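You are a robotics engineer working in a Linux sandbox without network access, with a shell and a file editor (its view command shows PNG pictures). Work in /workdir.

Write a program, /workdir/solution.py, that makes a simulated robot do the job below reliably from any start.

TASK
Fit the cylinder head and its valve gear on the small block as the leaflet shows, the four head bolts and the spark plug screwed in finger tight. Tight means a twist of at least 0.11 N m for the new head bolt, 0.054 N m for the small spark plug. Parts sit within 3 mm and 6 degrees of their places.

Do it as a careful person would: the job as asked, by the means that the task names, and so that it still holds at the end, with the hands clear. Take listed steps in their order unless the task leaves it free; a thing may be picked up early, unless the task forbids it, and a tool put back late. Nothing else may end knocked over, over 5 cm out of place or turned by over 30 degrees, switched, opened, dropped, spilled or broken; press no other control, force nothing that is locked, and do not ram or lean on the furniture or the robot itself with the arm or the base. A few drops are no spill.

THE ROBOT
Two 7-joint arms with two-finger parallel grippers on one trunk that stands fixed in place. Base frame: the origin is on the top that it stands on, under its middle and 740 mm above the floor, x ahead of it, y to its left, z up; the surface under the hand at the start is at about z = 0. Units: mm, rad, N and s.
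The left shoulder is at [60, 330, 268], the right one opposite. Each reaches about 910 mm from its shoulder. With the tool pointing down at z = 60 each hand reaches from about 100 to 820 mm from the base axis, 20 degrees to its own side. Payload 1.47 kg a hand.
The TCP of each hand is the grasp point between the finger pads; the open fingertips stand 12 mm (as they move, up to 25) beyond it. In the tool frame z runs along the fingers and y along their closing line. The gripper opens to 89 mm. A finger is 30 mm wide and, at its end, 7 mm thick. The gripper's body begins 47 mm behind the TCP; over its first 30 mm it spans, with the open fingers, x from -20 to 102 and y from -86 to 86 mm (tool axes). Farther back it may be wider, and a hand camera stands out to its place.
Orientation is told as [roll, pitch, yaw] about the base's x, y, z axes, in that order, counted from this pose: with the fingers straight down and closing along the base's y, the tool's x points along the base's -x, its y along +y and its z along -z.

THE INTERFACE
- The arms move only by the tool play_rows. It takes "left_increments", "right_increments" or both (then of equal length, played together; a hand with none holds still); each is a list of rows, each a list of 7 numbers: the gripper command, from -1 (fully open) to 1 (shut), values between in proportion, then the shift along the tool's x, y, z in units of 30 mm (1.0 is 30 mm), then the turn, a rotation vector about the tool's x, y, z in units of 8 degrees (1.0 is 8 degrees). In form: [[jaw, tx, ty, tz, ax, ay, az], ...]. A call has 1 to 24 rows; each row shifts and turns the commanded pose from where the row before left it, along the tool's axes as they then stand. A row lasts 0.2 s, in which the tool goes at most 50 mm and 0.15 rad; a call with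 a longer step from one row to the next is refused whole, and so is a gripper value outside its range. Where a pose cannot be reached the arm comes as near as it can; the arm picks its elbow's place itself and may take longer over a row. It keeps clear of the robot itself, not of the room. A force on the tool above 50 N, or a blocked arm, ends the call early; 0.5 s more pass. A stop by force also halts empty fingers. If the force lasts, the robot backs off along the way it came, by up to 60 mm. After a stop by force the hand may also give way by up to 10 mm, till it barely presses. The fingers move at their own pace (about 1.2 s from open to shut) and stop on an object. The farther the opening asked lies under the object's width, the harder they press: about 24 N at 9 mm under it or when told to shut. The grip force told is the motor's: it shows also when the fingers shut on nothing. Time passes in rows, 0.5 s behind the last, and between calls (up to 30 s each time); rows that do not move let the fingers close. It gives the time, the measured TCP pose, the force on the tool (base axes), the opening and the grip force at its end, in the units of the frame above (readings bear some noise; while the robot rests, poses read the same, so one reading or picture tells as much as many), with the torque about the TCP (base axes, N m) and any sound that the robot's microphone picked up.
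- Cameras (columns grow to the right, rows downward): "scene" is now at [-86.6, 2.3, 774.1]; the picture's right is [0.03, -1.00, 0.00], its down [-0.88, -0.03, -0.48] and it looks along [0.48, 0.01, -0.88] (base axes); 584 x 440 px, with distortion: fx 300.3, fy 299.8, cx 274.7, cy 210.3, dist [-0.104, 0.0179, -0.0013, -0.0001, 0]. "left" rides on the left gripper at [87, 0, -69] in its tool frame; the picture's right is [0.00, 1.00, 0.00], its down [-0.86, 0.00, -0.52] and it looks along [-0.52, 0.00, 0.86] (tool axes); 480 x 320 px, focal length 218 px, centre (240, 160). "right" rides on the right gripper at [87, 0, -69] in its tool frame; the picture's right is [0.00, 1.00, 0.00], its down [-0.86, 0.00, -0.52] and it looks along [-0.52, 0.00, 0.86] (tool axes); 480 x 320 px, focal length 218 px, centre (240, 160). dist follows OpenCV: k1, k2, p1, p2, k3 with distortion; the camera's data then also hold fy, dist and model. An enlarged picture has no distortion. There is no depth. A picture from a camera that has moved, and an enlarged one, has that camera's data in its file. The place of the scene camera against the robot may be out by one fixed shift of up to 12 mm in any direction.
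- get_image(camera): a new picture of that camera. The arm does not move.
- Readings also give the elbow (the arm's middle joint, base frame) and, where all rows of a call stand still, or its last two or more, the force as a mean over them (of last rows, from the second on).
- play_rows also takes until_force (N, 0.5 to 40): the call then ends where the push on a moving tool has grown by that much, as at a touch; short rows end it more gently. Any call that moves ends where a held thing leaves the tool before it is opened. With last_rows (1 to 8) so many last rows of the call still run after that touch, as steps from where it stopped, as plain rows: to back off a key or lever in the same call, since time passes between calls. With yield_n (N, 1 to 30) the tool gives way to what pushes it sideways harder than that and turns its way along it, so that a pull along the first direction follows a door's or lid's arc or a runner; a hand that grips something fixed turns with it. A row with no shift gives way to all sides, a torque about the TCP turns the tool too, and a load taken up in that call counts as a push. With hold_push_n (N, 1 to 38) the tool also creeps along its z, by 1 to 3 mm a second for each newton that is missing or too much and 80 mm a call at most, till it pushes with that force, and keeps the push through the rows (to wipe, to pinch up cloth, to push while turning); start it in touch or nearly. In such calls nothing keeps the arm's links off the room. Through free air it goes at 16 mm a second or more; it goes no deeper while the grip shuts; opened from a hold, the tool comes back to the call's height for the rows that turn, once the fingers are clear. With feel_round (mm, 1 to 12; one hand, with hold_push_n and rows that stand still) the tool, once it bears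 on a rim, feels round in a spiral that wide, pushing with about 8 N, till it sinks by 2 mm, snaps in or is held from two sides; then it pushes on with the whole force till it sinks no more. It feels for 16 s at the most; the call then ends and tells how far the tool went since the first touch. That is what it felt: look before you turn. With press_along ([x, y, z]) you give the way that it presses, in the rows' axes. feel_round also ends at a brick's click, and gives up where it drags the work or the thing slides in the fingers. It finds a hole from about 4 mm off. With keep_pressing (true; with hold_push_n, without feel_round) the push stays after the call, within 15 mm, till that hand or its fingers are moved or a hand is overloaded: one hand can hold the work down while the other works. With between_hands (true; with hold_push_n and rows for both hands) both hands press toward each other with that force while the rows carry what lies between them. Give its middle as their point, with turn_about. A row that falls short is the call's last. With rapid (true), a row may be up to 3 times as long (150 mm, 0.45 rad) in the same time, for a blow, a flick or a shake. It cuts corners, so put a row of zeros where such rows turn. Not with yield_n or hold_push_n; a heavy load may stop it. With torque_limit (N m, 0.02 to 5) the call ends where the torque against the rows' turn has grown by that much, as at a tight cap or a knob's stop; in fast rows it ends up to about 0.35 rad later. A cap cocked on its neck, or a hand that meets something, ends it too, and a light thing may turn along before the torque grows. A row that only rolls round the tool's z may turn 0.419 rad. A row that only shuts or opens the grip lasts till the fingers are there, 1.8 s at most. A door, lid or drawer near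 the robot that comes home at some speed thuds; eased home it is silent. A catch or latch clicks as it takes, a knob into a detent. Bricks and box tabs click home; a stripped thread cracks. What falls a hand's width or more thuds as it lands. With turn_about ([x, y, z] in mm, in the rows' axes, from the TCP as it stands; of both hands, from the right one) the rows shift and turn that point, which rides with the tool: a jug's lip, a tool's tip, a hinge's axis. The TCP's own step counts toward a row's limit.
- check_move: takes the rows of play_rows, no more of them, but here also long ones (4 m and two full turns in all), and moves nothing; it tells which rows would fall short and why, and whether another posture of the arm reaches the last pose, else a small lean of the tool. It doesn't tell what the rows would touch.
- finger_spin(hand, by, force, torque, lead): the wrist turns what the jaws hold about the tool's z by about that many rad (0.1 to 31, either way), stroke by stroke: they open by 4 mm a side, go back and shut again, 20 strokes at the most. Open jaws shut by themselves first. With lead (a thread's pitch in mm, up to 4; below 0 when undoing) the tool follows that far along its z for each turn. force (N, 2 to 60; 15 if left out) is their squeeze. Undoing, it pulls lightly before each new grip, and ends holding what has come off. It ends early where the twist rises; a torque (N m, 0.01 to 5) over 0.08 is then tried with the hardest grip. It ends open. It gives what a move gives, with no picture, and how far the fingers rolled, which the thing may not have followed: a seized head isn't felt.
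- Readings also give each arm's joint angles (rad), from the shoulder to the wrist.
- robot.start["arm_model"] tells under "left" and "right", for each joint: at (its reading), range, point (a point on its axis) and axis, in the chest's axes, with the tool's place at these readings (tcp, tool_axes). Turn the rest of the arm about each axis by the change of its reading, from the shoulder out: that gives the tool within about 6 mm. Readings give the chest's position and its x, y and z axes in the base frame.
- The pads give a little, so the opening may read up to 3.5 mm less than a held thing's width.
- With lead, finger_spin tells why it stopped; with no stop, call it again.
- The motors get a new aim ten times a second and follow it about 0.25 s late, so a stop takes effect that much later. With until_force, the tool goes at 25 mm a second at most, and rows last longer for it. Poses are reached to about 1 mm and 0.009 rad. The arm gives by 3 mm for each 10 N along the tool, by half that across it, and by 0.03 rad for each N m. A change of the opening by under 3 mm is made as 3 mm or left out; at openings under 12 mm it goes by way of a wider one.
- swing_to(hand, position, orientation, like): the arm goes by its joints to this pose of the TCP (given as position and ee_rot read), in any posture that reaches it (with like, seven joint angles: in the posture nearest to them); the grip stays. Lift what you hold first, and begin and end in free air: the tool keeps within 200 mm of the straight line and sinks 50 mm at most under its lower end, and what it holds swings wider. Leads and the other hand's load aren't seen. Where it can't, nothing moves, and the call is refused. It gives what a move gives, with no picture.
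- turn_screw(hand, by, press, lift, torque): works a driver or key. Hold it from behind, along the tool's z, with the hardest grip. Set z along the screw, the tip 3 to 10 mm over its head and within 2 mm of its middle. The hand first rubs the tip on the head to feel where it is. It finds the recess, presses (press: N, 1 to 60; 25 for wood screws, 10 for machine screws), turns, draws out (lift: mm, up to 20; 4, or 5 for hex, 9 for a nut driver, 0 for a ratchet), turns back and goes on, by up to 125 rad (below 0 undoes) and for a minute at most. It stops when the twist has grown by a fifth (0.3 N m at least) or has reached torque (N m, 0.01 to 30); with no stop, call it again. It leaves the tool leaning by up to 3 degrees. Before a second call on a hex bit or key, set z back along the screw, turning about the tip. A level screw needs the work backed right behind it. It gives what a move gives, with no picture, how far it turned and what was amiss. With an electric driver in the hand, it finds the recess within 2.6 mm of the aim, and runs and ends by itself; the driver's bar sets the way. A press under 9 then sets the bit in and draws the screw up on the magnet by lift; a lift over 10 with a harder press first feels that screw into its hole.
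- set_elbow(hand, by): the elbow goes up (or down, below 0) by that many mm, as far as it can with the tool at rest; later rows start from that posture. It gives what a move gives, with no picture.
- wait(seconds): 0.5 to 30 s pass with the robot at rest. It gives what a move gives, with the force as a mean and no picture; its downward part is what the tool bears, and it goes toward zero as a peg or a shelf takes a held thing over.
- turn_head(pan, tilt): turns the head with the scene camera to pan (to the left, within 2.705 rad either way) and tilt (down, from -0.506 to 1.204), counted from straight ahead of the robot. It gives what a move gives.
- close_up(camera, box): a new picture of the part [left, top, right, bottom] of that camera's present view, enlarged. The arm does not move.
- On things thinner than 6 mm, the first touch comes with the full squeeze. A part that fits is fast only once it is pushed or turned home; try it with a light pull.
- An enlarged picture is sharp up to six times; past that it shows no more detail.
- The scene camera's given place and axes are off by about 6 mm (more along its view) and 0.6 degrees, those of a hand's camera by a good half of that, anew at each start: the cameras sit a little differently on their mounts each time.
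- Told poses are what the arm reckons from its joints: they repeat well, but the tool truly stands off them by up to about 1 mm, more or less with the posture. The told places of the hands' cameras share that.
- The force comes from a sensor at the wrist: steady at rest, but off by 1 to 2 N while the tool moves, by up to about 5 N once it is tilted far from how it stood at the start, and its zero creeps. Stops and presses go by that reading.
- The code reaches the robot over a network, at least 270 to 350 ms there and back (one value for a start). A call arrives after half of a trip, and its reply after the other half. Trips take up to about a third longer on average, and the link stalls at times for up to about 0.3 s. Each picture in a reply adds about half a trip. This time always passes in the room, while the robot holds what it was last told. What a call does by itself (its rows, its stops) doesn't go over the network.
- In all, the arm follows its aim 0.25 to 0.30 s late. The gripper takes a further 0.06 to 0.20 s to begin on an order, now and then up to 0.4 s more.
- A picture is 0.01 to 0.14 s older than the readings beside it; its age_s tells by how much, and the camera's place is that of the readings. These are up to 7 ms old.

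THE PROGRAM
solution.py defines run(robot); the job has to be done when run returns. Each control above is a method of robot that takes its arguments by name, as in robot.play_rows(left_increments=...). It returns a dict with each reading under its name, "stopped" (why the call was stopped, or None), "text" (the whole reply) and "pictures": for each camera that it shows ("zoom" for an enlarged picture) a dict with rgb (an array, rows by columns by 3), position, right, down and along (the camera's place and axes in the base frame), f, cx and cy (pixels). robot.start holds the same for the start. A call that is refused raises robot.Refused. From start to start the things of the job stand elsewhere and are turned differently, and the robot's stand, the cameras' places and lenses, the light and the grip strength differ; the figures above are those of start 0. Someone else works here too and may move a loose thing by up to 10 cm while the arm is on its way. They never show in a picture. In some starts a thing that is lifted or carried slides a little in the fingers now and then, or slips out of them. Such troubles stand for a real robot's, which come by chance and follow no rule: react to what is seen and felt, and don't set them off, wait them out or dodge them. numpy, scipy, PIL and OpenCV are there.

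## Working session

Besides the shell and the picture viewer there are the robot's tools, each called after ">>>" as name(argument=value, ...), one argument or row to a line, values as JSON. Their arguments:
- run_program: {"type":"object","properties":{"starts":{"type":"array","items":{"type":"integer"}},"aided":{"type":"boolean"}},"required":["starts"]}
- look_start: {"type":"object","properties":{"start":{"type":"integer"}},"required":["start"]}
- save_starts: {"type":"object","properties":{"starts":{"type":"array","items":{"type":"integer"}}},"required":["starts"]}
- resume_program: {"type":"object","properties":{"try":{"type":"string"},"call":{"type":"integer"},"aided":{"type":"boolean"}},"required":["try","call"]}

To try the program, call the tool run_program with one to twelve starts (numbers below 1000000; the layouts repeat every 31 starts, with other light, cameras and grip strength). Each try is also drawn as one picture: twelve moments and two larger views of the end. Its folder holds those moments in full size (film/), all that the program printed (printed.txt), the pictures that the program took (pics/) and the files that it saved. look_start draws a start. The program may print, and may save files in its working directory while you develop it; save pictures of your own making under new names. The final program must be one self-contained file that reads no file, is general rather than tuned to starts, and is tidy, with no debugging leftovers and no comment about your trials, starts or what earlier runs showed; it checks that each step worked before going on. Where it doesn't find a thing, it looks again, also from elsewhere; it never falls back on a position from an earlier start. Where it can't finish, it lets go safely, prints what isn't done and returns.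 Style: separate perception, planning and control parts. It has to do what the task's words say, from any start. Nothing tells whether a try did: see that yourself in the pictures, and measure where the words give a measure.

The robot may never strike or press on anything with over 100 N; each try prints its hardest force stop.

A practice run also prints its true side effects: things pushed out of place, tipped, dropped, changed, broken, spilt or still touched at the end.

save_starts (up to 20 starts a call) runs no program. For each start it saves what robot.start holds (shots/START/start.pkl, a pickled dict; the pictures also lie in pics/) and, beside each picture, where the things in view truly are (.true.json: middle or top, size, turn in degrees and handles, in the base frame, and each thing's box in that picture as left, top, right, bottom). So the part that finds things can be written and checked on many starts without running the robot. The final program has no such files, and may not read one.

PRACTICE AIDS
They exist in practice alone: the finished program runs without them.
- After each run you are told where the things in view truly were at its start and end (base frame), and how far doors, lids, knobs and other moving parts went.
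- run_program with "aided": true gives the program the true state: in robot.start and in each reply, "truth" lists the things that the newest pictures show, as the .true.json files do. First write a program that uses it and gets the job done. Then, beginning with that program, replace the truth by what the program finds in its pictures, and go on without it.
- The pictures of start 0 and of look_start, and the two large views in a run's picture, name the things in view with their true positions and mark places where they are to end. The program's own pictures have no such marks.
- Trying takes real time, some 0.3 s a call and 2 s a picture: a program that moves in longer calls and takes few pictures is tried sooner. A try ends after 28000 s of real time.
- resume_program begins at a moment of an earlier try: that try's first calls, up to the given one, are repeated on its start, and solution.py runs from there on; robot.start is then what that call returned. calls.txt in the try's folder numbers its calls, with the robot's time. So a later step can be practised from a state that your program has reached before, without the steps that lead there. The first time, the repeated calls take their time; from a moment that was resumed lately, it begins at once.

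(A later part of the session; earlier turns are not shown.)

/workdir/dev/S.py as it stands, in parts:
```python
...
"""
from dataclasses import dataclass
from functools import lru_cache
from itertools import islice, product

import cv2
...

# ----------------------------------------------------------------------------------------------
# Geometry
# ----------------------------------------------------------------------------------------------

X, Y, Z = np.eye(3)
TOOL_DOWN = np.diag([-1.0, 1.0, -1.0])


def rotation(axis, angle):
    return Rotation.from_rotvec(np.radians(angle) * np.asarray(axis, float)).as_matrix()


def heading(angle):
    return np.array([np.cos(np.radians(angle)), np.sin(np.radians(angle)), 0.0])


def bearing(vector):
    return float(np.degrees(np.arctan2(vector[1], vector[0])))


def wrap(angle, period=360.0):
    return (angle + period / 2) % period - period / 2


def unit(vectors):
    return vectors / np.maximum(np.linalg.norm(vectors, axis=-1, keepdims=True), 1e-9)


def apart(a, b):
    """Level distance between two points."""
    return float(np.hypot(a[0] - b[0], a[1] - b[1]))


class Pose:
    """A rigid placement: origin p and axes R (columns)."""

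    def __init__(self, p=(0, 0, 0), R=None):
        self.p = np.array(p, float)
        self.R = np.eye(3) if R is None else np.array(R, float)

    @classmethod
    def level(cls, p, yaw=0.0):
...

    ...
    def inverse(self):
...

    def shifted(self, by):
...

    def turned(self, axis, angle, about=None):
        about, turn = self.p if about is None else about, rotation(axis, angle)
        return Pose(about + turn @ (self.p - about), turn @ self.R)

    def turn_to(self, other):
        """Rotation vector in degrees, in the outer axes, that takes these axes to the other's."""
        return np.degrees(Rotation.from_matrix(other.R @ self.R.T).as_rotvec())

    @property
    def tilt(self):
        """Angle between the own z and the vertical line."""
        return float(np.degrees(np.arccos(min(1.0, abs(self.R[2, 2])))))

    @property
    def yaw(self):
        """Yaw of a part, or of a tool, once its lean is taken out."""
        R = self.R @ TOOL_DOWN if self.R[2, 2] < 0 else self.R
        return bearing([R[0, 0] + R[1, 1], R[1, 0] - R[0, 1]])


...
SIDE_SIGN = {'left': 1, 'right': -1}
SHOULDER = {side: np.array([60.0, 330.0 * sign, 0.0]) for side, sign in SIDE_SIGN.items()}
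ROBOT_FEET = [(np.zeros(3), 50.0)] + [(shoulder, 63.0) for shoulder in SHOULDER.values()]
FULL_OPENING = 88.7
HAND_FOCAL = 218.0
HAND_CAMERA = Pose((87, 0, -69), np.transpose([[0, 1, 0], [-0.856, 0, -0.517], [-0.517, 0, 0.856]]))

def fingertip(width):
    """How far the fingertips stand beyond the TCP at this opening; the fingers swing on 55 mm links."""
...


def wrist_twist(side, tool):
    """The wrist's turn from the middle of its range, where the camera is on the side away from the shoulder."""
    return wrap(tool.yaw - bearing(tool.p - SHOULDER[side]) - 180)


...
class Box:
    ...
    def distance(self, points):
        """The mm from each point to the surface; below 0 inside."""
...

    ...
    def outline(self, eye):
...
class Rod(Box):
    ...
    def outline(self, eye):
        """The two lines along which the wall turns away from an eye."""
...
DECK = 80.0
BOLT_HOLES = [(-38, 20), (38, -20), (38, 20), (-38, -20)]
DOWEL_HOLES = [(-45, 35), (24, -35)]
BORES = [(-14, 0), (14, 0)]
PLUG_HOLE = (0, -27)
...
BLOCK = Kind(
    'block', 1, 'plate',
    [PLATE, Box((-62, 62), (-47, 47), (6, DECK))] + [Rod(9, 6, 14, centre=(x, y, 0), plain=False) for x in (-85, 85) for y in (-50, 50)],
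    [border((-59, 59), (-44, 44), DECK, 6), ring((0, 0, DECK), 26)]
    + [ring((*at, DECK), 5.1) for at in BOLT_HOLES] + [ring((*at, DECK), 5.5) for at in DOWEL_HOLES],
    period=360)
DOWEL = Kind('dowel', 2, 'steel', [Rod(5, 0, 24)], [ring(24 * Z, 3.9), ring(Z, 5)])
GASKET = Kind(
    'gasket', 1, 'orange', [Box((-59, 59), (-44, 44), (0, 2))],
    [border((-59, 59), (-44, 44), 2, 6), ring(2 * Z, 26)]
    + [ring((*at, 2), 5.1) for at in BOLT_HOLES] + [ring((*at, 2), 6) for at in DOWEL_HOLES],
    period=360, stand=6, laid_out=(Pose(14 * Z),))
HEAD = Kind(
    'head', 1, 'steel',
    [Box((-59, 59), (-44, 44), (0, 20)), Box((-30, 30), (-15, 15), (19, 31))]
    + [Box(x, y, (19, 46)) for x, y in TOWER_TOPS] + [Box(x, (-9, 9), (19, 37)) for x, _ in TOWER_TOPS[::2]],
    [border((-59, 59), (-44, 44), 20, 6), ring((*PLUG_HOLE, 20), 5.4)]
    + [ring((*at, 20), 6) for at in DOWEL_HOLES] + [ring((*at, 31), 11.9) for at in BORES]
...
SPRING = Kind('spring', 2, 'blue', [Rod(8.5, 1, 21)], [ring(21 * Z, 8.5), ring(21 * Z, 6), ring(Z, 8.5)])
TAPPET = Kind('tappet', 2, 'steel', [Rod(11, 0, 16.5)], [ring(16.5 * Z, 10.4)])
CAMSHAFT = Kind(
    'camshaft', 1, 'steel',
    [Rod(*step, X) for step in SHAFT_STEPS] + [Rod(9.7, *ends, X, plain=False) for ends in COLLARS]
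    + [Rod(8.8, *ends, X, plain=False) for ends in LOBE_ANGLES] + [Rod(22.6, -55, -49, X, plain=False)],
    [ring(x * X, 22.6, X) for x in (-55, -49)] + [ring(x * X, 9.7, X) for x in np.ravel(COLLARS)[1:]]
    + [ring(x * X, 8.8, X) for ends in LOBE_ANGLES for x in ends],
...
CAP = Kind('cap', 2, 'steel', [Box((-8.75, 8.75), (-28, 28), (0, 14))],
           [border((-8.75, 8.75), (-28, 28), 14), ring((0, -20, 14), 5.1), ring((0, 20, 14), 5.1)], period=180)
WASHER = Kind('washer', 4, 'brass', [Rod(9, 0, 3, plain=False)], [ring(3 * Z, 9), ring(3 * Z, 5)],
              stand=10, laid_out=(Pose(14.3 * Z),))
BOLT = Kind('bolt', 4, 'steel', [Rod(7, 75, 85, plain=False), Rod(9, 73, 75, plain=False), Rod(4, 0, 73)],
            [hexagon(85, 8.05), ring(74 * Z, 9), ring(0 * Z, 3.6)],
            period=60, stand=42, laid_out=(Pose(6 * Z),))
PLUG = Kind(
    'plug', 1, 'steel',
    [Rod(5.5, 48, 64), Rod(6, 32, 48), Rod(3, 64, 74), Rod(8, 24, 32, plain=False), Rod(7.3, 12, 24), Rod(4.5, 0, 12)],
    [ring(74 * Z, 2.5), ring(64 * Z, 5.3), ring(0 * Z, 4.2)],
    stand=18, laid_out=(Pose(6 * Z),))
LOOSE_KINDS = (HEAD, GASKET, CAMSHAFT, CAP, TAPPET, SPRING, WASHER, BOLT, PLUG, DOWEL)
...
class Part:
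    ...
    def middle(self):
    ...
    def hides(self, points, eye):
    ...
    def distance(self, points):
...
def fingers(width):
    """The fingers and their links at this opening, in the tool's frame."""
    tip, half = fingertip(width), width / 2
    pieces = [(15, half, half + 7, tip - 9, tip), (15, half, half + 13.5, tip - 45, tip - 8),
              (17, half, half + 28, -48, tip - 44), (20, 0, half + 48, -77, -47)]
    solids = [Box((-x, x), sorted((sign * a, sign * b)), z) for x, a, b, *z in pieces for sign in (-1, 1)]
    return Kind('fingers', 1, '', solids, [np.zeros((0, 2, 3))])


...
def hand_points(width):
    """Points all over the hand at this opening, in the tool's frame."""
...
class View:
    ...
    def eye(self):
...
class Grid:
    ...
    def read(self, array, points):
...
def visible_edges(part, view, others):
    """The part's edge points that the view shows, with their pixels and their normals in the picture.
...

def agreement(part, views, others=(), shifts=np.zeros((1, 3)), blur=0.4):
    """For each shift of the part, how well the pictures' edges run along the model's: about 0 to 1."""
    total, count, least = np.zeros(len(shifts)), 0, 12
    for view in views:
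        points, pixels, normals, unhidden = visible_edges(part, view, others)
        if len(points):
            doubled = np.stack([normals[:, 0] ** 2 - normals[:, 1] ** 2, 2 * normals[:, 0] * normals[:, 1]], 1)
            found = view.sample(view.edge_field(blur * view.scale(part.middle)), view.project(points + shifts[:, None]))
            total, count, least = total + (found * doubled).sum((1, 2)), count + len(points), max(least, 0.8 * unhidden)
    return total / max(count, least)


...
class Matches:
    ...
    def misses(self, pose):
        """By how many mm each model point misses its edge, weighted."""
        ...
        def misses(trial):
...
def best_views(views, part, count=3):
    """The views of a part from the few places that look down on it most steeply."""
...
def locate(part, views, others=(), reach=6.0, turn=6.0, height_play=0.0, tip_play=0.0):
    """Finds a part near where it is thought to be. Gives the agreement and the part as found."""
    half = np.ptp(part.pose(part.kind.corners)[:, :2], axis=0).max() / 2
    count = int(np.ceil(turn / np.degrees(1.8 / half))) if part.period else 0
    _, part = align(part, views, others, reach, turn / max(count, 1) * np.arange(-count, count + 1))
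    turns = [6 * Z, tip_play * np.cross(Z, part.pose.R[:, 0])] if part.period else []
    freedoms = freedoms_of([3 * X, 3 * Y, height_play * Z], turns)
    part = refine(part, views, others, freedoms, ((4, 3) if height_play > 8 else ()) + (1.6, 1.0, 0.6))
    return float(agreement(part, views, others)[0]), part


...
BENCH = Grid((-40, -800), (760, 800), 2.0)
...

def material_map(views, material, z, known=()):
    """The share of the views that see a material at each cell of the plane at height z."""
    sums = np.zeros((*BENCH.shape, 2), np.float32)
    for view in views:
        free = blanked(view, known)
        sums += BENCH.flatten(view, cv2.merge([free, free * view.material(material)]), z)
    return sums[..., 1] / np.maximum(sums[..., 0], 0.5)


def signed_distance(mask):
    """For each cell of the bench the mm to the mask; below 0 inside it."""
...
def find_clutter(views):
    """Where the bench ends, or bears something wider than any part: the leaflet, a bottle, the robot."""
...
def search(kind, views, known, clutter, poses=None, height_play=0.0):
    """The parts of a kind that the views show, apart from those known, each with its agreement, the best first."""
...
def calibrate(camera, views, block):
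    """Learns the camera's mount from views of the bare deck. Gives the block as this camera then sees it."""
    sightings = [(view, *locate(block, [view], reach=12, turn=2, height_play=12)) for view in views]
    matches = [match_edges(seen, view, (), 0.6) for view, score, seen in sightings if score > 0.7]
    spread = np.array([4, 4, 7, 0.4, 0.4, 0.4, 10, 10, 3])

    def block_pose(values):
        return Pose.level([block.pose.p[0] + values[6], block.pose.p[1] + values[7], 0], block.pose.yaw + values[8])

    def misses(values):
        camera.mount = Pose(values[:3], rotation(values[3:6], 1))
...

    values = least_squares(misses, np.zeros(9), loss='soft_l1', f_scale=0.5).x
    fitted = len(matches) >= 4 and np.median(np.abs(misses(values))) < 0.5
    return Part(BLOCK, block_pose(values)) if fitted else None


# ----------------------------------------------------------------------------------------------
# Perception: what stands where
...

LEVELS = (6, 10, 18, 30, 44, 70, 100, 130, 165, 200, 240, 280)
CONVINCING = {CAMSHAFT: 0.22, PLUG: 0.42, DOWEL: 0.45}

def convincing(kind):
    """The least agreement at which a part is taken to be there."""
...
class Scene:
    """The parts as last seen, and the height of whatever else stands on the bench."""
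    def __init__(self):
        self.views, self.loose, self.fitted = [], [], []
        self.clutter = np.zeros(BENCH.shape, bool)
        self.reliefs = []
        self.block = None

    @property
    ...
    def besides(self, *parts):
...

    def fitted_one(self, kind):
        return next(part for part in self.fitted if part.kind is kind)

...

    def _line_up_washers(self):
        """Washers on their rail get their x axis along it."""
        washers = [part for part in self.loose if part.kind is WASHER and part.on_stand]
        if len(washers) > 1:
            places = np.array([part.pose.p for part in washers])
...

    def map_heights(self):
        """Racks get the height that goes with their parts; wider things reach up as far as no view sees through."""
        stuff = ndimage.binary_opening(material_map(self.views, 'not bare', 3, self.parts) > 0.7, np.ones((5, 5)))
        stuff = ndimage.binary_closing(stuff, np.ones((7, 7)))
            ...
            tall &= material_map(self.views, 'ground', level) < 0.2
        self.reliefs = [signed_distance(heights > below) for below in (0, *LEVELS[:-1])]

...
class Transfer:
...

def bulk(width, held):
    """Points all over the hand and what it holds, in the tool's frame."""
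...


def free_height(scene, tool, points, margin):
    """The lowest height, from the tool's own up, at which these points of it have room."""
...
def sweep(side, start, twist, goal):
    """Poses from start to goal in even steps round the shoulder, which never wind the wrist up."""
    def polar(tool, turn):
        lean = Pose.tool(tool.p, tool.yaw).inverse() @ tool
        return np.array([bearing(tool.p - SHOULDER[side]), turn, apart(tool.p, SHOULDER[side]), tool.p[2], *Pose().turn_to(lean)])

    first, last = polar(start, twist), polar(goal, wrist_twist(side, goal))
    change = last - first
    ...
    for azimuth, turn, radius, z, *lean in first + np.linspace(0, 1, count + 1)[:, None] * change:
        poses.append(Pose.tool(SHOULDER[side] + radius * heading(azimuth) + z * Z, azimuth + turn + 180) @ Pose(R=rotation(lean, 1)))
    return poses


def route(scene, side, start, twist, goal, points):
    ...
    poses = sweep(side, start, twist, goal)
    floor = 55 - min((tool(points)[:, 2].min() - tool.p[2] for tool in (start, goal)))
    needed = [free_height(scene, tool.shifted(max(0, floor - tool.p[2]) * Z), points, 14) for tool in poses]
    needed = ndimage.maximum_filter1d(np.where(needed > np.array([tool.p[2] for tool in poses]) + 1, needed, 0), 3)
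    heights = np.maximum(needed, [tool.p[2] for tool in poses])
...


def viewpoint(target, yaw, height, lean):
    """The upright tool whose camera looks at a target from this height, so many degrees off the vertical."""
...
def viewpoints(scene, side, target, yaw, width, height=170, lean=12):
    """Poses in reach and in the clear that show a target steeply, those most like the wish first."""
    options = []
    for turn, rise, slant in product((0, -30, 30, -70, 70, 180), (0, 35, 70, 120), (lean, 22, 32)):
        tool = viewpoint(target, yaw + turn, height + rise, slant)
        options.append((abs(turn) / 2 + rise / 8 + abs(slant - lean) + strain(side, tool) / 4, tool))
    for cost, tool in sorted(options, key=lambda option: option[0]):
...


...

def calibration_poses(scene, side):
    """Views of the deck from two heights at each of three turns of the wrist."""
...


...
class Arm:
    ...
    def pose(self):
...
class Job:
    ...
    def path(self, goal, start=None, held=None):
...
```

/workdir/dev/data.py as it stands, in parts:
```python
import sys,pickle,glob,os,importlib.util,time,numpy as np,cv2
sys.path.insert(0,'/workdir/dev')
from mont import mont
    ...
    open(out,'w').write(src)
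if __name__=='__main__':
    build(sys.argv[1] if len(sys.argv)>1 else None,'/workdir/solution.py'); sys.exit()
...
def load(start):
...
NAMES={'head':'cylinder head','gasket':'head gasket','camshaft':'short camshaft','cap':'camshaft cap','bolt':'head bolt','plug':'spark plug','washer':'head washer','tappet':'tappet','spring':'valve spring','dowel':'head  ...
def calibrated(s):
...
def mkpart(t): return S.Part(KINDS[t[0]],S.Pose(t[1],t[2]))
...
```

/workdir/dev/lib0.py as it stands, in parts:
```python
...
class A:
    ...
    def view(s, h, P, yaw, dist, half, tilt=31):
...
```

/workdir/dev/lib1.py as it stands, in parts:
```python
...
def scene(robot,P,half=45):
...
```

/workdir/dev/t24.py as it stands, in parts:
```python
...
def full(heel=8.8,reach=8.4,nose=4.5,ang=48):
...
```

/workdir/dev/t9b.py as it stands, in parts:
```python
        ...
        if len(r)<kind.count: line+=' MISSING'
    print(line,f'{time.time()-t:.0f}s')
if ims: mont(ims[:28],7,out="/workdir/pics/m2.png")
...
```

View /workdir/pics/m.png

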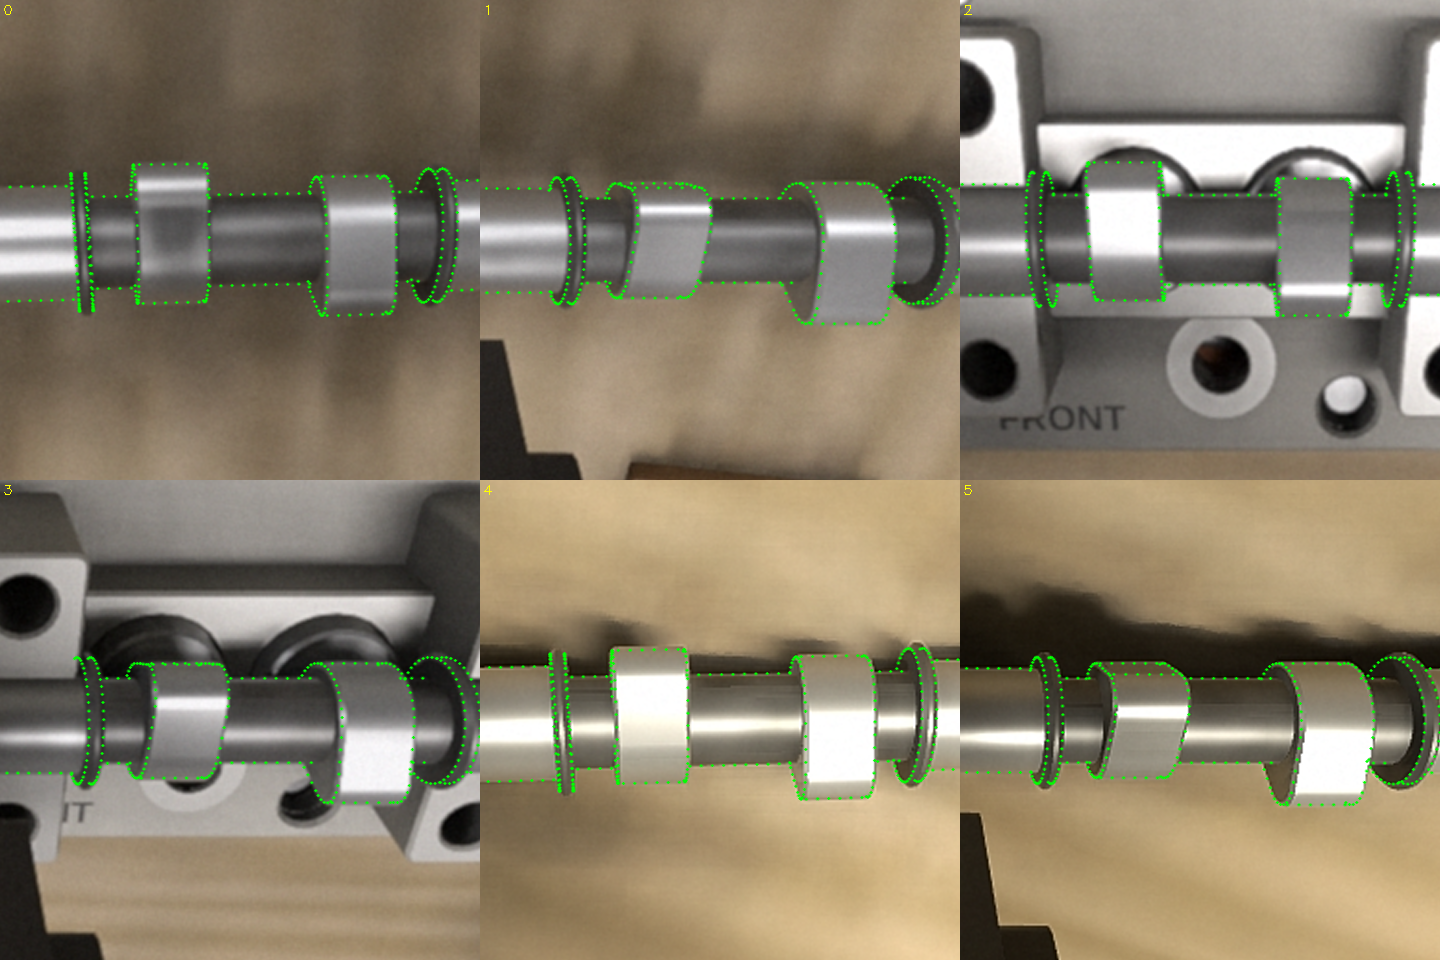

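```bash
cd /workdir; python3 - <<'E'
p='src/a_geometry.py'; s=open(p).read()
s=s.replace('''from dataclasses import dataclass
from functools import lru_cache
from itertools import islice, product
''','''from collections import Counter
from contextlib import suppress
from dataclasses import dataclass, replace
from functools import cached_property, lru_cache
from heapq import heappop, heappush
from itertools import islice, product
''')
s=s.replace('''class Pose:''','''def off_segment(point, a, b):
    """Level distance from a point to the stretch between two others."""
    along = (b - a)[:2]
    return apart(point, a[:2] + along * np.clip((point - a)[:2] @ along / max(along @ along, 1e-9), 0, 1))


class Pose:''')
open(p,'w').write(s)

p='src/b0_robot.py'; s=open(p).read()
s=s.replace('''ROBOT_FEET = [(np.zeros(3), 50.0)] +''','''OTHER_SIDE = {'left': 'right', 'right': 'left'}
MAST = np.zeros(3)
ROBOT_FEET = [(MAST, 50.0)] +''')
s=s.replace("FULL_OPENING = 88.7\n","FULL_OPENING = 88.7\nHALF_FINGER = 15.0\n")
open(p,'w').write(s)

p='src/b1_kit.py'; s=open(p).read()
s=s.replace('''    @property
    def period(self):''','''    @property
    def corners(self):
        return self.pose(self.kind.corners)

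    @property
    def period(self):''')
s=s.replace("pieces = [(15, half, half + 7, tip - 9, tip), (15, half, half + 13.5, tip - 45, tip - 8),","pieces = [(HALF_FINGER, half, half + 7, tip - 9, tip), (HALF_FINGER, half, half + 13.5, tip - 45, tip - 8),")
open(p,'w').write(s)
for p in ('src/c2_fit.py','src/c3_search.py'):
    s=open(p).read(); s=s.replace("part.pose(part.kind.corners)","part.corners"); open(p,'w').write(s)
p='src/c2_fit.py'; s=open(p).read()
s=s.replace('''def agreement(''','''def share_in_sight(part, view, others):
    """How much of what a part shows to the camera is in the picture and not behind other things."""
    points, _ = part.outline(view.eye.p)
    return len(visible_edges(part, view, others)[0]) / max(1, np.count_nonzero(~part.hides(points, view.eye.p)))


def agreement(''')
open(p,'w').write(s)
p='src/c3_search.py'; s=open(p).read()
s=s.replace('''    values = least_squares(misses, np.zeros(9), loss='soft_l1', f_scale=0.5).x
    fitted = len(matches) >= 4 and np.median(np.abs(misses(values))) < 0.5
    return Part(BLOCK, block_pose(values)) if fitted else None
''','''    values = least_squares(misses, np.zeros(9), loss='soft_l1', f_scale=0.5).x
    if len(matches) >= 3 and np.median(np.abs(misses(values))) < 0.5:
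        return Part(BLOCK, block_pose(values))
    camera.mount = Pose()
    return None
''')
open(p,'w').write(s)

p='src/c4_scene.py'; s=open(p).read()
s=s.replace("LEVELS = (6, 10, 18, 30, 44, 70, 100, 130, 165, 200, 240, 280)","LEVELS = np.array([6, 10, 18, 30, 44, 70, 100, 130, 165, 200, 240, 280])")
s=s.replace("CONVINCING = {CAMSHAFT: 0.22, PLUG: 0.42, DOWEL: 0.45}","CONVINCING = {CAMSHAFT: 0.25, PLUG: 0.42, DOWEL: 0.45}")
s=s.replace('''        self.views, self.loose, self.fitted = [], [], []
        self.clutter = np.zeros(BENCH.shape, bool)
        self.reliefs = []
        self.block = None
''','''        self.block, self.loose, self.fitted = None, [], []
        self.absent = []        # parts that a closer look or the fingers did not find where they seemed to be
        self.clutter = np.zeros(BENCH.shape, bool)
        self.relief = np.full((*BENCH.shape, len(LEVELS)), 500, np.float32)     # the mm to what reaches each level
''')
a=s.index("    def fitted_one("); b=s.index("    def _line_up_washers(")
s=s[:a]+'''    def loose_ones(self, kind):
        return [part for part in self.loose if part.kind is kind]

    def fitted_ones(self, kind):
        return [part for part in (self.block, *self.fitted) if part.kind is kind]

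    def fitted_at(self, kind, place):
        return next((part for part in self.fitted_ones(kind) if apart(part.pose.p, place) < 10), None)

    def missing(self, kind):
        return kind.count - len(self.loose_ones(kind)) - len(self.fitted_ones(kind))

    def see_block_at(self, pose):
        """Each arm has its own reckoning of the block; what is fitted on it goes along."""
        was = self.block.pose
        for part in (self.block, *self.fitted):
            part.pose = part.pose.turned(Z, pose.yaw - was.yaw, was.p).shifted(pose.p - was.p)

    def find_block(self, views):
        self.clutter = find_clutter(views)
        cameras = {id(view.camera): view.camera for view in views}.values()
        results = [result for camera in cameras for result in search(
            BLOCK, [view for view in views if view.camera is camera], [], self.clutter, height_play=12)]
        score, block = max(results, key=lambda result: result[0], default=(0, None))
        if score > 0.6:
            self.block = Part(BLOCK, Pose.level(block.pose.p * [1, 1, 0], block.pose.yaw))

    def take_stock(self, views):
        """Brings the scene up to date with views of the whole bench."""
        self.clutter = find_clutter(views)
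        for part in list(self.loose):
            near = best_views(views, part)
            if near and locate(part, near, self.besides(part))[0] < 0.8 * convincing(part.kind):
                self.loose.remove(part)
        for kind in LOOSE_KINDS:
            self.find_missing(kind, views)
        self.map_heights(views)

    def find_missing(self, kind, views):
        if self.missing(kind) > 0:
            gone = [part.middle for part in self.absent if part.kind is kind]
            found = [part for score, part in search(kind, views, self.parts, self.clutter)
                     if score > convincing(kind) and all(apart(part.middle, place) > 4 for place in gone)]
            self.loose += found[:self.missing(kind)]
            self._line_up_washers()

'''+s[b:]
s=s.replace("washers = [part for part in self.loose if part.kind is WASHER and part.on_stand]","washers = [part for part in self.loose_ones(WASHER) if part.on_stand]")
s=s.replace("def map_heights(self):","def map_heights(self, views):").replace("material_map(self.views,","material_map(views,")
a=s.index("        self.reliefs = [signed")
s=s[:a]+'''        self.relief = np.dstack([signed_distance(heights > below) for below in (0, *LEVELS[:-1])])

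    def clearance(self, points, besides=()):
        """For each point the mm to the nearest thing; below 0 inside it."""
        aside, above = BENCH.read(self.relief, points), points[:, 2:] - LEVELS
        outside = np.hypot(np.maximum(aside, 0), np.maximum(above, 0))
        room = np.minimum(points[:, 2] + 1.0, np.where(outside > 0, outside, np.maximum(aside, above)).min(1))
        for part in self.besides(*besides):
            near = ((points - part.middle) ** 2).sum(1) < (part.kind.radius + 30) ** 2
            if near.any():
                room[near] = np.minimum(room[near], part.distance(points[near]))
        return room

    def open_ground(self, places):
        """For each place on the bench the mm to the nearest thing that stands on it."""
        return np.min([BENCH.read(self.relief, places)[:, 0]] + [part.distance(places) for part in self.parts], 0)
'''
open(p,'w').write(s)

old=open('src/d_plan.py').read()
routes=old[old.index("def bulk("):]
open('src/d1_plan.py','w').write('''

# ----------------------------------------------------------------------------------------------
# Planning: the leaflet's steps, and how a part is taken and where it is put
# ----------------------------------------------------------------------------------------------

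@dataclass
class Thread:
    length: float           # how far the part is screwed in from where it is set down
    torque: float           # N m to screw it in with
    tips: float             # the height on the part of the fingertips that turn it
    pitch: float = 1.25


@dataclass(eq=False)
class Step:
    """One picture of the leaflet."""
    kind: Kind
    base: Kind              # the part that the seats are counted from
    places: list            # of its seats
    z: float
    entry: float            # how far above its seat the part is clear of all that guides it
    rim: float              # how far above its seat the surface lies that fingertips can land on
    push: float             # N to seat it with
    slack: float = 3.0      # how far above its seat it may be let go
    play: float = 3.0       # how far beside its seat it may be left
    thread: Thread = None

    def seat(self, scene, place):
        return scene.fitted_ones(self.base)[0].pose @ Pose((*place, self.z))


STEPS = [
    Step(DOWEL, BLOCK, DOWEL_HOLES, DECK - 12, entry=12, rim=12, push=8, slack=2.5),
    Step(GASKET, BLOCK, [(0, 0)], DECK, entry=12, rim=0, push=4),
    Step(HEAD, BLOCK, [(0, 0)], DECK + 2, entry=10, rim=0, push=10),
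    Step(SPRING, HEAD, BORES, 12, entry=19, rim=20.3, push=3, slack=2),
    Step(TAPPET, HEAD, BORES, 19.9, entry=15, rim=12.4, push=7),
    Step(CAMSHAFT, HEAD, [(-3, 0)], 45, entry=16, rim=0, push=5, slack=4),
    Step(CAP, HEAD, [(-38, 0), (38, 0)], 46, entry=10, rim=0, push=4, play=1.8),
    Step(WASHER, HEAD, BOLT_HOLES, 60, entry=2, rim=0, push=3, slack=4, play=1.8),
    Step(BOLT, HEAD, BOLT_HOLES, -2, entry=65, rim=65, push=4, thread=Thread(8, 0.2, 79.8)),
    Step(PLUG, HEAD, [PLUG_HOLE], 12.2, entry=8, rim=8, push=4, thread=Thread(4.2, 0.1, 56.5)),
]


@dataclass
class Hold:
    """A place at which a kind of part can be taken."""
    point: tuple            # the middle of what lies between the pads
    bite: float             # how far the fingertips go past it; below 0, how far they stop short of it
    width: int
    shift: float            # how far it may lie from the middle of the pads
    yaws: tuple = tuple(range(0, 360, 15))
    cost: float = 0.0


HOLDS = {
    DOWEL: [Hold((0, 0, 18.5), 4.5, 10, 11)],
    GASKET: [Hold((0, y, 1), 4, 23, 4, (0, 180)) for y in (-32.6, 32.6)],
    HEAD: [Hold((0, 0, 26.5), 4.5, 30, 10, (0, 180))],
    SPRING: [Hold((0, 0, 19), 2.2, 17, 10)],
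    TAPPET: [Hold((0, 0, 14), 2, 22, 10)],
    CAMSHAFT: [Hold((-52, 0, 0), -12, 6, 0, (90, 270)), Hold((-52, 0, 0), -14.5, 6, 0, (90, 270), cost=12)],
    CAP: [Hold((0, 0, 8.5), 5, 56, 9, (0, 180)), Hold((0, 0, 8.5), 5, 18, 9, (90, 270))],
    WASHER: [Hold((0, 0, 1.2), 2.2, 18, 10, (0, 180)), Hold((0, 0, 1.8), 1.3, 18, 10, cost=25)],
    BOLT: [Hold((0, 0, 81), 4, 14, 8, tuple(range(30, 360, 60)))],
    PLUG: [Hold((0, 0, 57), 7, 11, 8)],
}
LEANS = (0, -12, 12, -24, 24, -35, 35, -45, 45)
STEEPEST_LEAN = 48


@dataclass(eq=False)
class Transfer:
    """A way to move a part: to its seat, with a turn that its shape leaves free, or else to a spot on the bench."""
    side: str
    part: Part
    hold: Hold
    lean: float
    grasp: Pose = None      # the tool in the part's frame
    opening: int = 0        # while the fingers come down
    turn: Pose = None
    spot: Pose = None

    @property
    def pick(self):
        return self.part.pose @ self.grasp

    def place(self, step, seat, grasp=None):
        """The tool's pose when the part is down, or when the fingertips land before it is."""
        tool = (self.spot or seat @ self.turn) @ (grasp or self.grasp)
        tips = tool([[x, 0, fingertip(self.hold.width)] for x in (-HALF_FINGER, HALF_FINGER)])
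        return tool.shifted(max(0, (0 if self.spot else seat.p[2] + step.rim) - tips[:, 2].min()) * Z)


def picks(part, hold, lean):
    """The poses of a tool that leans so much about its closing line at a hold, each with its cost."""
    point, depth = part.pose(hold.point), fingertip(hold.width)
    for yaw in hold.yaws:
        closing = part.pose.R @ heading(yaw + 90)
        down = unit(closing[2] * closing - Z)
        axes = rotation(closing, lean) @ np.transpose([np.cross(closing, down), closing, down])
        if hold.bite < 0:
            yield 0, Pose(point + (hold.bite - depth) * axes[:, 2], axes)
            continue
        for shift in {share * hold.shift for share in (-1, -0.5, 0, 0.5, 1)}:
            lost = HALF_FINGER * abs(axes[2, 0]) + shift * axes[2, 0]
            if lost < 1.1 * hold.bite:
                tips = point + (lost - hold.bite) * Z - shift * axes[:, 0]
                yield (shift / 4) ** 2 + 15 * (lost / hold.bite) ** 2, Pose(tips - depth * axes[:, 2], axes)


def seat_turns(kind):
    """The turns that a part may be seated with, each with its cost. A rolled camshaft has to be taken again."""
    if kind is CAMSHAFT:
        return [(120 * (roll != 0) + roll ** 2 / 80, Pose(R=rotation(X, roll))) for roll in range(-180, 180, 5)]
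    return [(0, Pose.level((0, 0, 0), yaw)) for yaw in np.arange(0, 360, kind.period or 15)]


def strain(side, tool):
    """How awkward a pose is for an arm; infinite where it is out of reach or the robot is in its own way."""
    wrist = tool(-200 * Z) - 200 * Z
    radius, twist = apart(wrist, SHOULDER[side]), abs(wrist_twist(side, tool))
    heights = (30, 130, 250, 370, 430)
    spare = min(radius - np.interp(wrist[2], heights, (172, 150, 130, 110, 110)),
                np.interp(wrist[2], heights, (722, 715, 680, 620, 570)) - radius)
    by_other, by_mast = apart(wrist, SHOULDER[OTHER_SIDE[side]]), off_segment(MAST, SHOULDER[side], wrist)
    if spare < 0 or twist > 170 or tool.tilt > STEEPEST_LEAN or by_other < 155 or by_mast < 95:
        return np.inf
    excesses = ((50 - spare) / 7, twist / 90, (twist - 135) / 4, (270 - by_other) / 9, (130 - by_mast) / 4)
    return sum(max(0, excess) ** 2 for excess in excesses)


def crowding(scene, tool, width, besides):
    """The cost of how near the hand comes to other things, the fingers and the rest of it taken apart."""
    points = hand_points(width)
    room = scene.clearance(tool(points), besides)
    cost = 0.0
    for part, wanted in ((points[:, 2] > -22, 5), (points[:, 2] <= -22, 18)):
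        least = room[part].min()
        cost += 30 * max(0, 1 - least / wanted) ** 2 + 60 * max(0, 1 - least) + np.maximum(wanted - room[part], 0).mean()
    return cost


def cheapest(*stages):
    """The chain of choices of least total cost. Each stage gives the (cost, choice) pairs that can follow a choice."""
    queue, serial = [(0.0, 0, 0, None)], 0
    while queue:
        cost, _, depth, choice = heappop(queue)
        if depth == len(stages):
            return choice
        for extra, option in stages[depth](choice):
            if np.isfinite(extra):
                serial += 1
                heappush(queue, (cost + extra, serial, depth + 1, option))
    return None


class Planner:
    """Finds the easiest way to bring one of some parts to a seat, or to where it is easier to take."""

    def __init__(self, scene, step, seat, parts, sides, shunned, stopovers):
        self.scene, self.step, self.seat, self.parts = scene, step, seat, parts
        self.sides = sides          # the cost of using each arm
        self.shunned = shunned      # arms and poses that did not work
        self.stopover_cost = np.inf if step.kind.stand or stopovers > 1 else 100 + 300 * stopovers
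        self.turns, self.end_costs = seat_turns(step.kind), {}

    def best(self):
        return cheapest(self._holds, self._picks, self._openings, self._aims, self._ends, self._room_at_end)

    def _reach(self, side, tool):
        return strain(side, tool) + sum(
            15 + 150 * max(0, 1 - np.linalg.norm(other.turn_to(tool)) / 40)
            for other_side, other in self.shunned if other_side == side and np.linalg.norm(other.p - tool.p) < 45)

    @cached_property
    def _spots(self):
        """Open places on the bench, with a cost for being tight or far from the middle."""
        places = np.array([(x, y, 0) for x in range(220, 481, 20) for y in range(-340, 341, 20)], float)
        room = self.scene.open_ground(places) - self.step.kind.radius
        costs = np.where(room > 10, np.maximum(0, 80 - room) / 2 + np.maximum(0, abs(places[:, 1]) - 120) / 8, np.inf)
        spots = []
        for index in np.argsort(costs):
            if len(spots) < 5 and all(apart(places[index], place) > 90 for _, place in spots):
                spots.append((costs[index], places[index]))
        return spots

    def _holds(self, _):
        for side, part, hold, lean in product(self.sides, self.parts, HOLDS[self.step.kind], LEANS):
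            yield self.sides[side] + hold.cost + (lean / 8) ** 2, Transfer(side, part, hold, lean)

    def _picks(self, way):
        for cost, tool in picks(way.part, way.hold, way.lean):
            cost += self._reach(way.side, tool)
            for spare in (12, 7):
                yield cost + 12 - spare, replace(way, grasp=way.part.pose.inverse() @ tool, opening=way.hold.width + spare)

    def _openings(self, way):
        through_bore = [way.part] if way.part.kind is GASKET else []
        yield crowding(self.scene, way.pick, way.opening, through_bore), way

    def _aims(self, way):
        """To the seat, or to one of the spots."""
        yield 0, way
        if np.isfinite(self.stopover_cost):
            for cost, place in self._spots:
                yield self.stopover_cost + cost, replace(way, spot=Pose(place))

    def _ends(self, way):
        if way.spot:
            ends = [(0, replace(way, spot=way.spot.turned(Z, yaw))) for yaw in range(0, 360, 45)]
        else:
            ends = [(cost, replace(way, turn=turn)) for cost, turn in self.turns]
        for cost, end in ends:
            tool = end.place(self.step, self.seat)
            yield cost + self._reach(way.side, tool) + (tool.tilt / 8) ** 2, end

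    def _room_at_end(self, way):
        tool = way.place(self.step, self.seat).shifted(2 * Z)
        key = (*tool.p.round(1), *tool.R[:, :2].ravel().round(2), way.hold.width)
        if key not in self.end_costs:
            self.end_costs[key] = crowding(self.scene, tool, way.hold.width + 6, self.parts)
        yield self.end_costs[key], way


def screw_grasp(scene, step, part, sides):
    """The arm and the tool's pose with which a screw that stands in its hole is best turned."""
    hold = HOLDS[part.kind][0]
    tools = [Pose.tool(part.pose.p + (step.thread.tips + fingertip(hold.width)) * Z, part.pose.yaw + yaw) for yaw in hold.yaws]
    return cheapest(lambda _: ((sides[side] + strain(side, tool), (side, tool)) for side in sides for tool in tools),
                    lambda choice: [(crowding(scene, choice[1], hold.width + 8, [part]), choice)])
''')
routes=routes.replace('''    def polar(tool, turn):
        lean = Pose.tool(tool.p, tool.yaw).inverse() @ tool
        return np.array([bearing(tool.p - SHOULDER[side]), turn, apart(tool.p, SHOULDER[side]), tool.p[2], *Pose().turn_to(lean)])
''','''    def polar(tool, turn):
        azimuth = bearing(tool.p - SHOULDER[side])
        lean = rotation(Z, -azimuth) @ Pose.tool(tool.p, tool.yaw).turn_to(tool)
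        return np.array([azimuth, turn, apart(tool.p, SHOULDER[side]), tool.p[2], *lean])
''')
routes=routes.replace('''        poses.append(Pose.tool(SHOULDER[side] + radius * heading(azimuth) + z * Z, azimuth + turn + 180) @ Pose(R=rotation(lean, 1)))
''','''        upright = Pose.tool(SHOULDER[side] + radius * heading(azimuth) + z * Z, azimuth + turn + 180)
        poses.append(upright.turned(rotation(Z, azimuth) @ lean, 1))
''')
routes=routes.replace('''    floor = 55 - min((tool(points)[:, 2].min() - tool.p[2] for tool in (start, goal)))
    needed = [free_height(scene, tool.shifted(max(0, floor - tool.p[2]) * Z), points, 14) for tool in poses]
''','''    floor = min(105, 40 + apart(start.p, goal.p) / 2)
    needed = [free_height(scene, tool.shifted(max(0, floor - tool(points)[:, 2].min()) * Z), points, 14) for tool in poses]
''')
routes=routes.replace("product((0, -30, 30, -70, 70, 180), (0, 35, 70, 120), (lean, 22, 32))","product((0, -30, 30, -70, 70, -110, 110, -150, 150, 180), (0, 35, 70, 120), (0, 10, 20))")
routes=routes.replace("tool = viewpoint(target, yaw + turn, height + rise, slant)","tool = viewpoint(target, yaw + turn, height + rise, lean + slant * np.sign(28 - lean))")
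routes=routes.replace("abs(slant - lean) + strain(side, tool) / 4","slant + strain(side, tool) / 2")
routes=routes.replace("Poses in reach and in the clear that show a target steeply, those most like the wish first.","Poses in reach and in the clear that show a target, those most like the wish first.")
a=routes.index("def calibration_poses(")
routes=routes[:a]+'''def calibration_viewpoints(scene, side):
    """The choices for views of the deck from two heights at each of three turns of the wrist."""
    deck = scene.block.pose(DECK * Z)
    wishes = ((-90, 170, 17), (-90, 270, 30), (0, 170, 30), (0, 270, 12), (90, 270, 30), (90, 170, 17))
    return [viewpoints(scene, side, deck, plain_yaw(side, deck) + twist, FULL_OPENING, height, lean) for twist, height, lean in wishes]
'''
open('src/d2_routes.py','w').write('''

# ----------------------------------------------------------------------------------------------
# Planning: routes and viewpoints
# ----------------------------------------------------------------------------------------------

'''+routes)
import os; os.remove('src/d_plan.py')
p='src/b0_robot.py'; s=open(p).read()
a=s.index("def wrist_twist")
s=s[:a]+'''def plain_yaw(side, place):
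    """The tool's yaw with the wrist in the middle of its range: the camera is on the side away from the shoulder."""
    return bearing(place - SHOULDER[side]) + 180


def wrist_twist(side, tool):
    return wrap(tool.yaw - plain_yaw(side, tool.p))
'''
open(p,'w').write(s)
E
cd dev; cat > t13.py <<'E'
import sys; sys.path.insert(0,'/workdir/dev')
from data import *
from S import *
import S
def scene_of(s):
    f=f'/tmp/scene{s}.pkl'
    sc=Scene()
    if os.path.exists(f):
        b,l,sc.clutter,sc.relief=pickle.load(open(f,'rb')); sc.block=mkpart(b); sc.loose=[mkpart(x) for x in l]; return sc
    d=calibrated(s); sc.find_block(d['views']); sc.take_stock(d['views'])
    dp=lambda p:(p.kind.name,p.pose.p,p.pose.R)
    pickle.dump((dp(sc.block),[dp(p) for p in sc.loose],sc.clutter,sc.relief),open(f,'wb'))
    for p in sc.loose:
        tr=[np.array(x['centre']) for x in d['truth'] if NAMES[p.kind.name] in x['name']]
        if len(tr)>=p.kind.count and min(apart(p.middle,c) for c in tr)>3: print('WRONG',p.kind.name,p.middle)
    return sc
last=[0]
def cheap(*stages):
    from heapq import heappop,heappush
    queue, serial = [(0.0, 0, 0, None)], 0
    while queue:
        cost, _, depth, choice = heappop(queue)
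        if depth == len(stages): last[0]=cost; return choice
        for extra, option in stages[depth](choice):
            if np.isfinite(extra): serial += 1; heappush(queue, (cost + extra, serial, depth + 1, option))
S.cheapest=cheap
if __name__=='__main__':
  for s in map(int,sys.argv[1:]):
    t=time.time(); sc=scene_of(s); print('==',s,len(sc.loose),sc.block.pose.p.round(),f'{time.time()-t:.0f}s'); side='left'; row=''
    for step in STEPS:
        for place in step.places:
            for n in range(4):
                t=time.time(); seat=step.seat(sc,place)
                w=Planner(sc,step,seat,sc.loose_ones(step.kind),{x:8*(x!=side) for x in SIDE_SIGN},[],n).best()
                if w is None: print('NO WAY',step.kind.name); sc.fitted.append(Part(step.kind,seat)); break
                side=w.side; pl=w.place(step,seat); dt=time.time()-t
                if last[0]>60 or w.lean or dt>4: print(f'  {step.kind.name} {side} cost{last[0]:.0f} d{apart(w.part.middle,SHOULDER[side]):.0f} lean{w.lean} hold{HOLDS[step.kind].index(w.hold)} open{w.opening} pick s{strain(side,w.pick):.0f} c{crowding(sc,w.pick,w.opening,[w.part]):.0f} place s{strain(side,pl):.0f} c{crowding(sc,pl.shifted(2*Z),w.hold.width+6,[w.part]):.0f} t{pl.tilt:.0f}',w.spot and w.spot.p,f'{dt:.1f}s')
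                else: row+=f' {step.kind.name[:3]}{side[0].upper()}{last[0]:.0f}'
                if w.spot: w.part.pose=w.spot; continue
                sc.loose.remove(w.part); sc.fitted.append(Part(step.kind,seat@w.turn)); break
        if step.thread:
            for p in sc.fitted_ones(step.kind): r=screw_grasp(sc,step,p,{x:8*(x!=side) for x in SIDE_SIGN}); row+=f' T{r and r[0][0]}{last[0]:.0f}'
    print(row,flush=True)
E
rm -f /tmp/scene*.pkl; python3 data.py >/dev/null; (timeout 560 python3 t13.py 0 1 2 3 4 5 > /tmp/a.txt 2>&1 &  sleep 2; timeout 560 python3 t13.py 6 7 8 9 10 11 > /tmp/b.txt 2>&1; wait); cat /tmp/a.txt /tmp/b.txt
```

```text
== 0 20 [335. -20.   0.] 36s
  dowel left cost419 d462 lean0 hold0 open22 pick s0 c409 place s0 c2 t0 None 2.3s
  head left cost24 d182 lean12 hold0 open42 pick s10 c0 place s0 c0 t12 None 0.0s
  cap right cost22 d704 lean-12 hold0 open68 pick s5 c0 place s0 c0 t12 None 0.1s
  plug right cost7 d170 lean-12 hold0 open23 pick s0 c0 place s0 c0 t12 None 0.1s
 dowL2 gasL10 sprL6 sprR14 tapR5 tapR5 camL14 capL0 wasR14 wasR5 wasR5 wasR14 bolR0 bolR0 bolR1 bolR1 Tr0 Tr0 Tr0 Tr0 Tr0
== 1 20 [335. -20.   0.] 35s
  spring right cost63 d115 lean-24 hold0 open29 pick s13 c0 place s3 c3 t24 None 0.1s
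  camshaft left cost67 d158 lean35 hold1 open18 pick s8 c0 place s0 c1 t35 None 0.1s
 dowR10 dowR2 gasR10 heaL13 sprL5 tapR5 tapR18 capL7 capL11 wasL34 wasL25 wasR31 wasR37 bolR0 bolR0 bolR0 bolR1 Tr0 Tr0 Tr0 Tr0 pluR0 Tr0
== 2 20 [335. 181.  -0.] 40s
  head left cost18 d168 lean-12 hold0 open42 pick s4 c0 place s0 c0 t12 None 0.0s
  cap left cost22 d518 lean-12 hold0 open68 pick s0 c6 place s0 c0 t12 None 0.1s
 dowL2 dowL2 gasL11 sprL5 sprL7 tapL5 tapL6 camL6 capL1 wasL13 wasL10 wasL12 wasL37 bolL0 bolL0 bolL0 bolL0 Tl0 Tl0 Tl0 Tl0 pluL0 Tl0
WRONG camshaft [233.74 466.33  16.6 ]
== 3 20 [337.  30.   0.] 39s
  plug right cost7 d174 lean-12 hold0 open23 pick s0 c0 place s0 c0 t12 None 0.1s
 dowL2 dowR10 gasR10 heaR7 sprR5 sprR11 tapR5 tapR5 camL14 capL1 capL2 wasL14 wasL7 wasL7 wasL20 bolL1 bolL2 bolL4 bolR8 Tr0 Tr0 Tr0 Tr0 Tr0
== 4 20 [285. -70.  -0.] 37s
  camshaft left cost22 d151 lean-12 hold0 open18 pick s3 c0 place s0 c0 t12 None 0.0s
  cap left cost40 d423 lean-12 hold1 open30 pick s2 c0 place s0 c22 t12 None 0.2s
  plug right cost8 d157 lean-12 hold0 open23 pick s1 c0 place s0 c0 t12 None 0.1s
 dowL2 dowR10 gasR10 heaR5 sprR5 sprR5 tapR5 tapR5 capL25 wasL13 wasL7 wasR13 wasR14 bolR0 bolR0 bolR0 bolR0 Tr0 Tr0 Tr0 Tr0 Tr0
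== 5 20 [236. 230.   0.] 39s
  dowel right cost21 d192 lean-12 hold0 open22 pick s0 c0 place s1 c0 t12 None 0.3s
  dowel left cost45 d121 lean-24 hold0 open22 pick s8 c0 place s0 c2 t24 None 0.2s
  spring left cost30 d284 lean-12 hold0 open29 pick s0 c7 place s0 c3 t12 None 1.3s
  cap left cost10 d449 lean-12 hold0 open68 pick s1 c0 place s0 c0 t12 None 0.0s
  washer left cost34 d471 lean-12 hold0 open30 pick s0 c12 place s0 c7 t12 None 0.6s
  plug left cost7 d332 lean-12 hold0 open23 pick s0 c0 place s0 c0 t12 None 0.1s
 gasL14 heaL13 sprL20 tapL5 tapL6 camL9 capL3 wasL14 wasL6 wasL10 bolL0 bolL0 bolL0 bolL9 Tl0 Tl0 Tl0 Tl11 Tl3
== 6 20 [285. 130.   0.] 33s
  head left cost33 d141 lean-24 hold0 open42 pick s0 c0 place s0 c0 t24 None 0.0s
  cap left cost53 d141 lean-12 hold1 open30 pick s14 c0 place s0 c13 t12 None 0.1s
 dowL2 dowL2 gasL11 sprL5 sprL8 tapL5 tapL20 camL6 capL1 wasL13 wasL24 wasL27 wasL34 bolL0 bolL0 bolL0 bolL0 Tl0 Tl0 Tl0 Tl0 pluL0 Tl0
== 7 20 [285. 230.   0.] 35s
  spring left cost52 d118 lean-24 hold0 open29 pick s10 c0 place s2 c3 t24 None 0.2s
  spring left cost51 d121 lean-24 hold0 open29 pick s10 c0 place s0 c3 t24 None 0.1s
  tappet left cost106 d141 lean12 hold0 open34 pick s64 c23 place s2 c3 t12 None 0.3s
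  cap left cost10 d196 lean-12 hold0 open68 pick s1 c0 place s0 c0 t12 None 0.0s
 dowL2 dowL27 gasL11 heaL6 tapL5 camL6 capL1 wasL13 wasL5 wasL15 wasL35 bolL0 bolL0 bolL0 bolL0 Tl0 Tl0 Tl0 Tl0 pluL0 Tl0
== 8 20 [335. -20.   0.] 34s
  head left cost21 d175 lean-12 hold0 open42 pick s2 c0 place s5 c0 t12 None 0.0s
  spring right cost40 d159 lean-12 hold0 open29 pick s12 c0 place s3 c3 t12 None 0.2s
  tappet right cost49 d125 lean-24 hold0 open34 pick s4 c0 place s3 c3 t24 None 0.1s
 dowL2 dowL2 gasL10 sprL13 tapR5 camL15 capL1 capL1 wasL31 wasR26 wasR20 wasR33 bolR0 bolR0 bolR0 bolR1 Tr0 Tr0 Tr0 Tr0 pluR0 Tr0
== 9 20 [285. 130.  -0.] 34s
  dowel right cost19 d187 lean-12 hold0 open22 pick s0 c0 place s0 c2 t12 None 0.1s
  head left cost25 d164 lean-12 hold0 open42 pick s6 c0 place s2 c0 t12 None 0.0s
  tappet right cost30 d186 lean12 hold0 open34 pick s4 c0 place s0 c3 t12 None 0.3s
  cap left cost30 d147 lean-12 hold0 open68 pick s20 c0 place s0 c0 t12 None 0.0s
 dowL2 gasL19 sprL5 sprL5 tapL6 camR8 capL9 wasL13 wasL6 wasL7 wasL18 bolL0 bolL0 bolL0 bolL0 Tl0 Tl0 Tl0 Tl0 pluL2 Tl0
== 10 20 [ 335. -219.    0.] 37s
  spring right cost45 d149 lean-24 hold0 open29 pick s3 c0 place s1 c3 t24 None 0.2s
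  camshaft left cost19 d199 lean-12 hold0 open18 pick s0 c0 place s0 c0 t12 None 0.0s
 dowL3 dowR10 gasR10 heaR6 sprR17 tapR5 tapR5 capL11 capL11 wasR25 wasR15 wasR20 wasR38 bolR0 bolR0 bolR4 bolR8 Tr0 Tr0 Tr0 Tr0 pluR0 Tr0
== 11 20 [ 335. -120.    0.] 38s
  spring right cost22 d417 lean-12 hold0 open29 pick s0 c4 place s0 c3 t12 None 1.0s
  spring right cost51 d119 lean-24 hold0 open29 pick s9 c0 place s2 c3 t24 None 0.1s
  camshaft left cost24 d196 lean-12 hold0 open18 pick s4 c0 place s2 c0 t12 None 0.0s
 dowL2 dowR10 gasR10 heaR7 tapR5 tapR5 capL0 capL26 wasR43 wasR27 wasR29 wasR36 bolR0 bolR0 bolR0 bolR0 Tr0 Tr0 Tr0 Tr0 pluR0 Tr0
```

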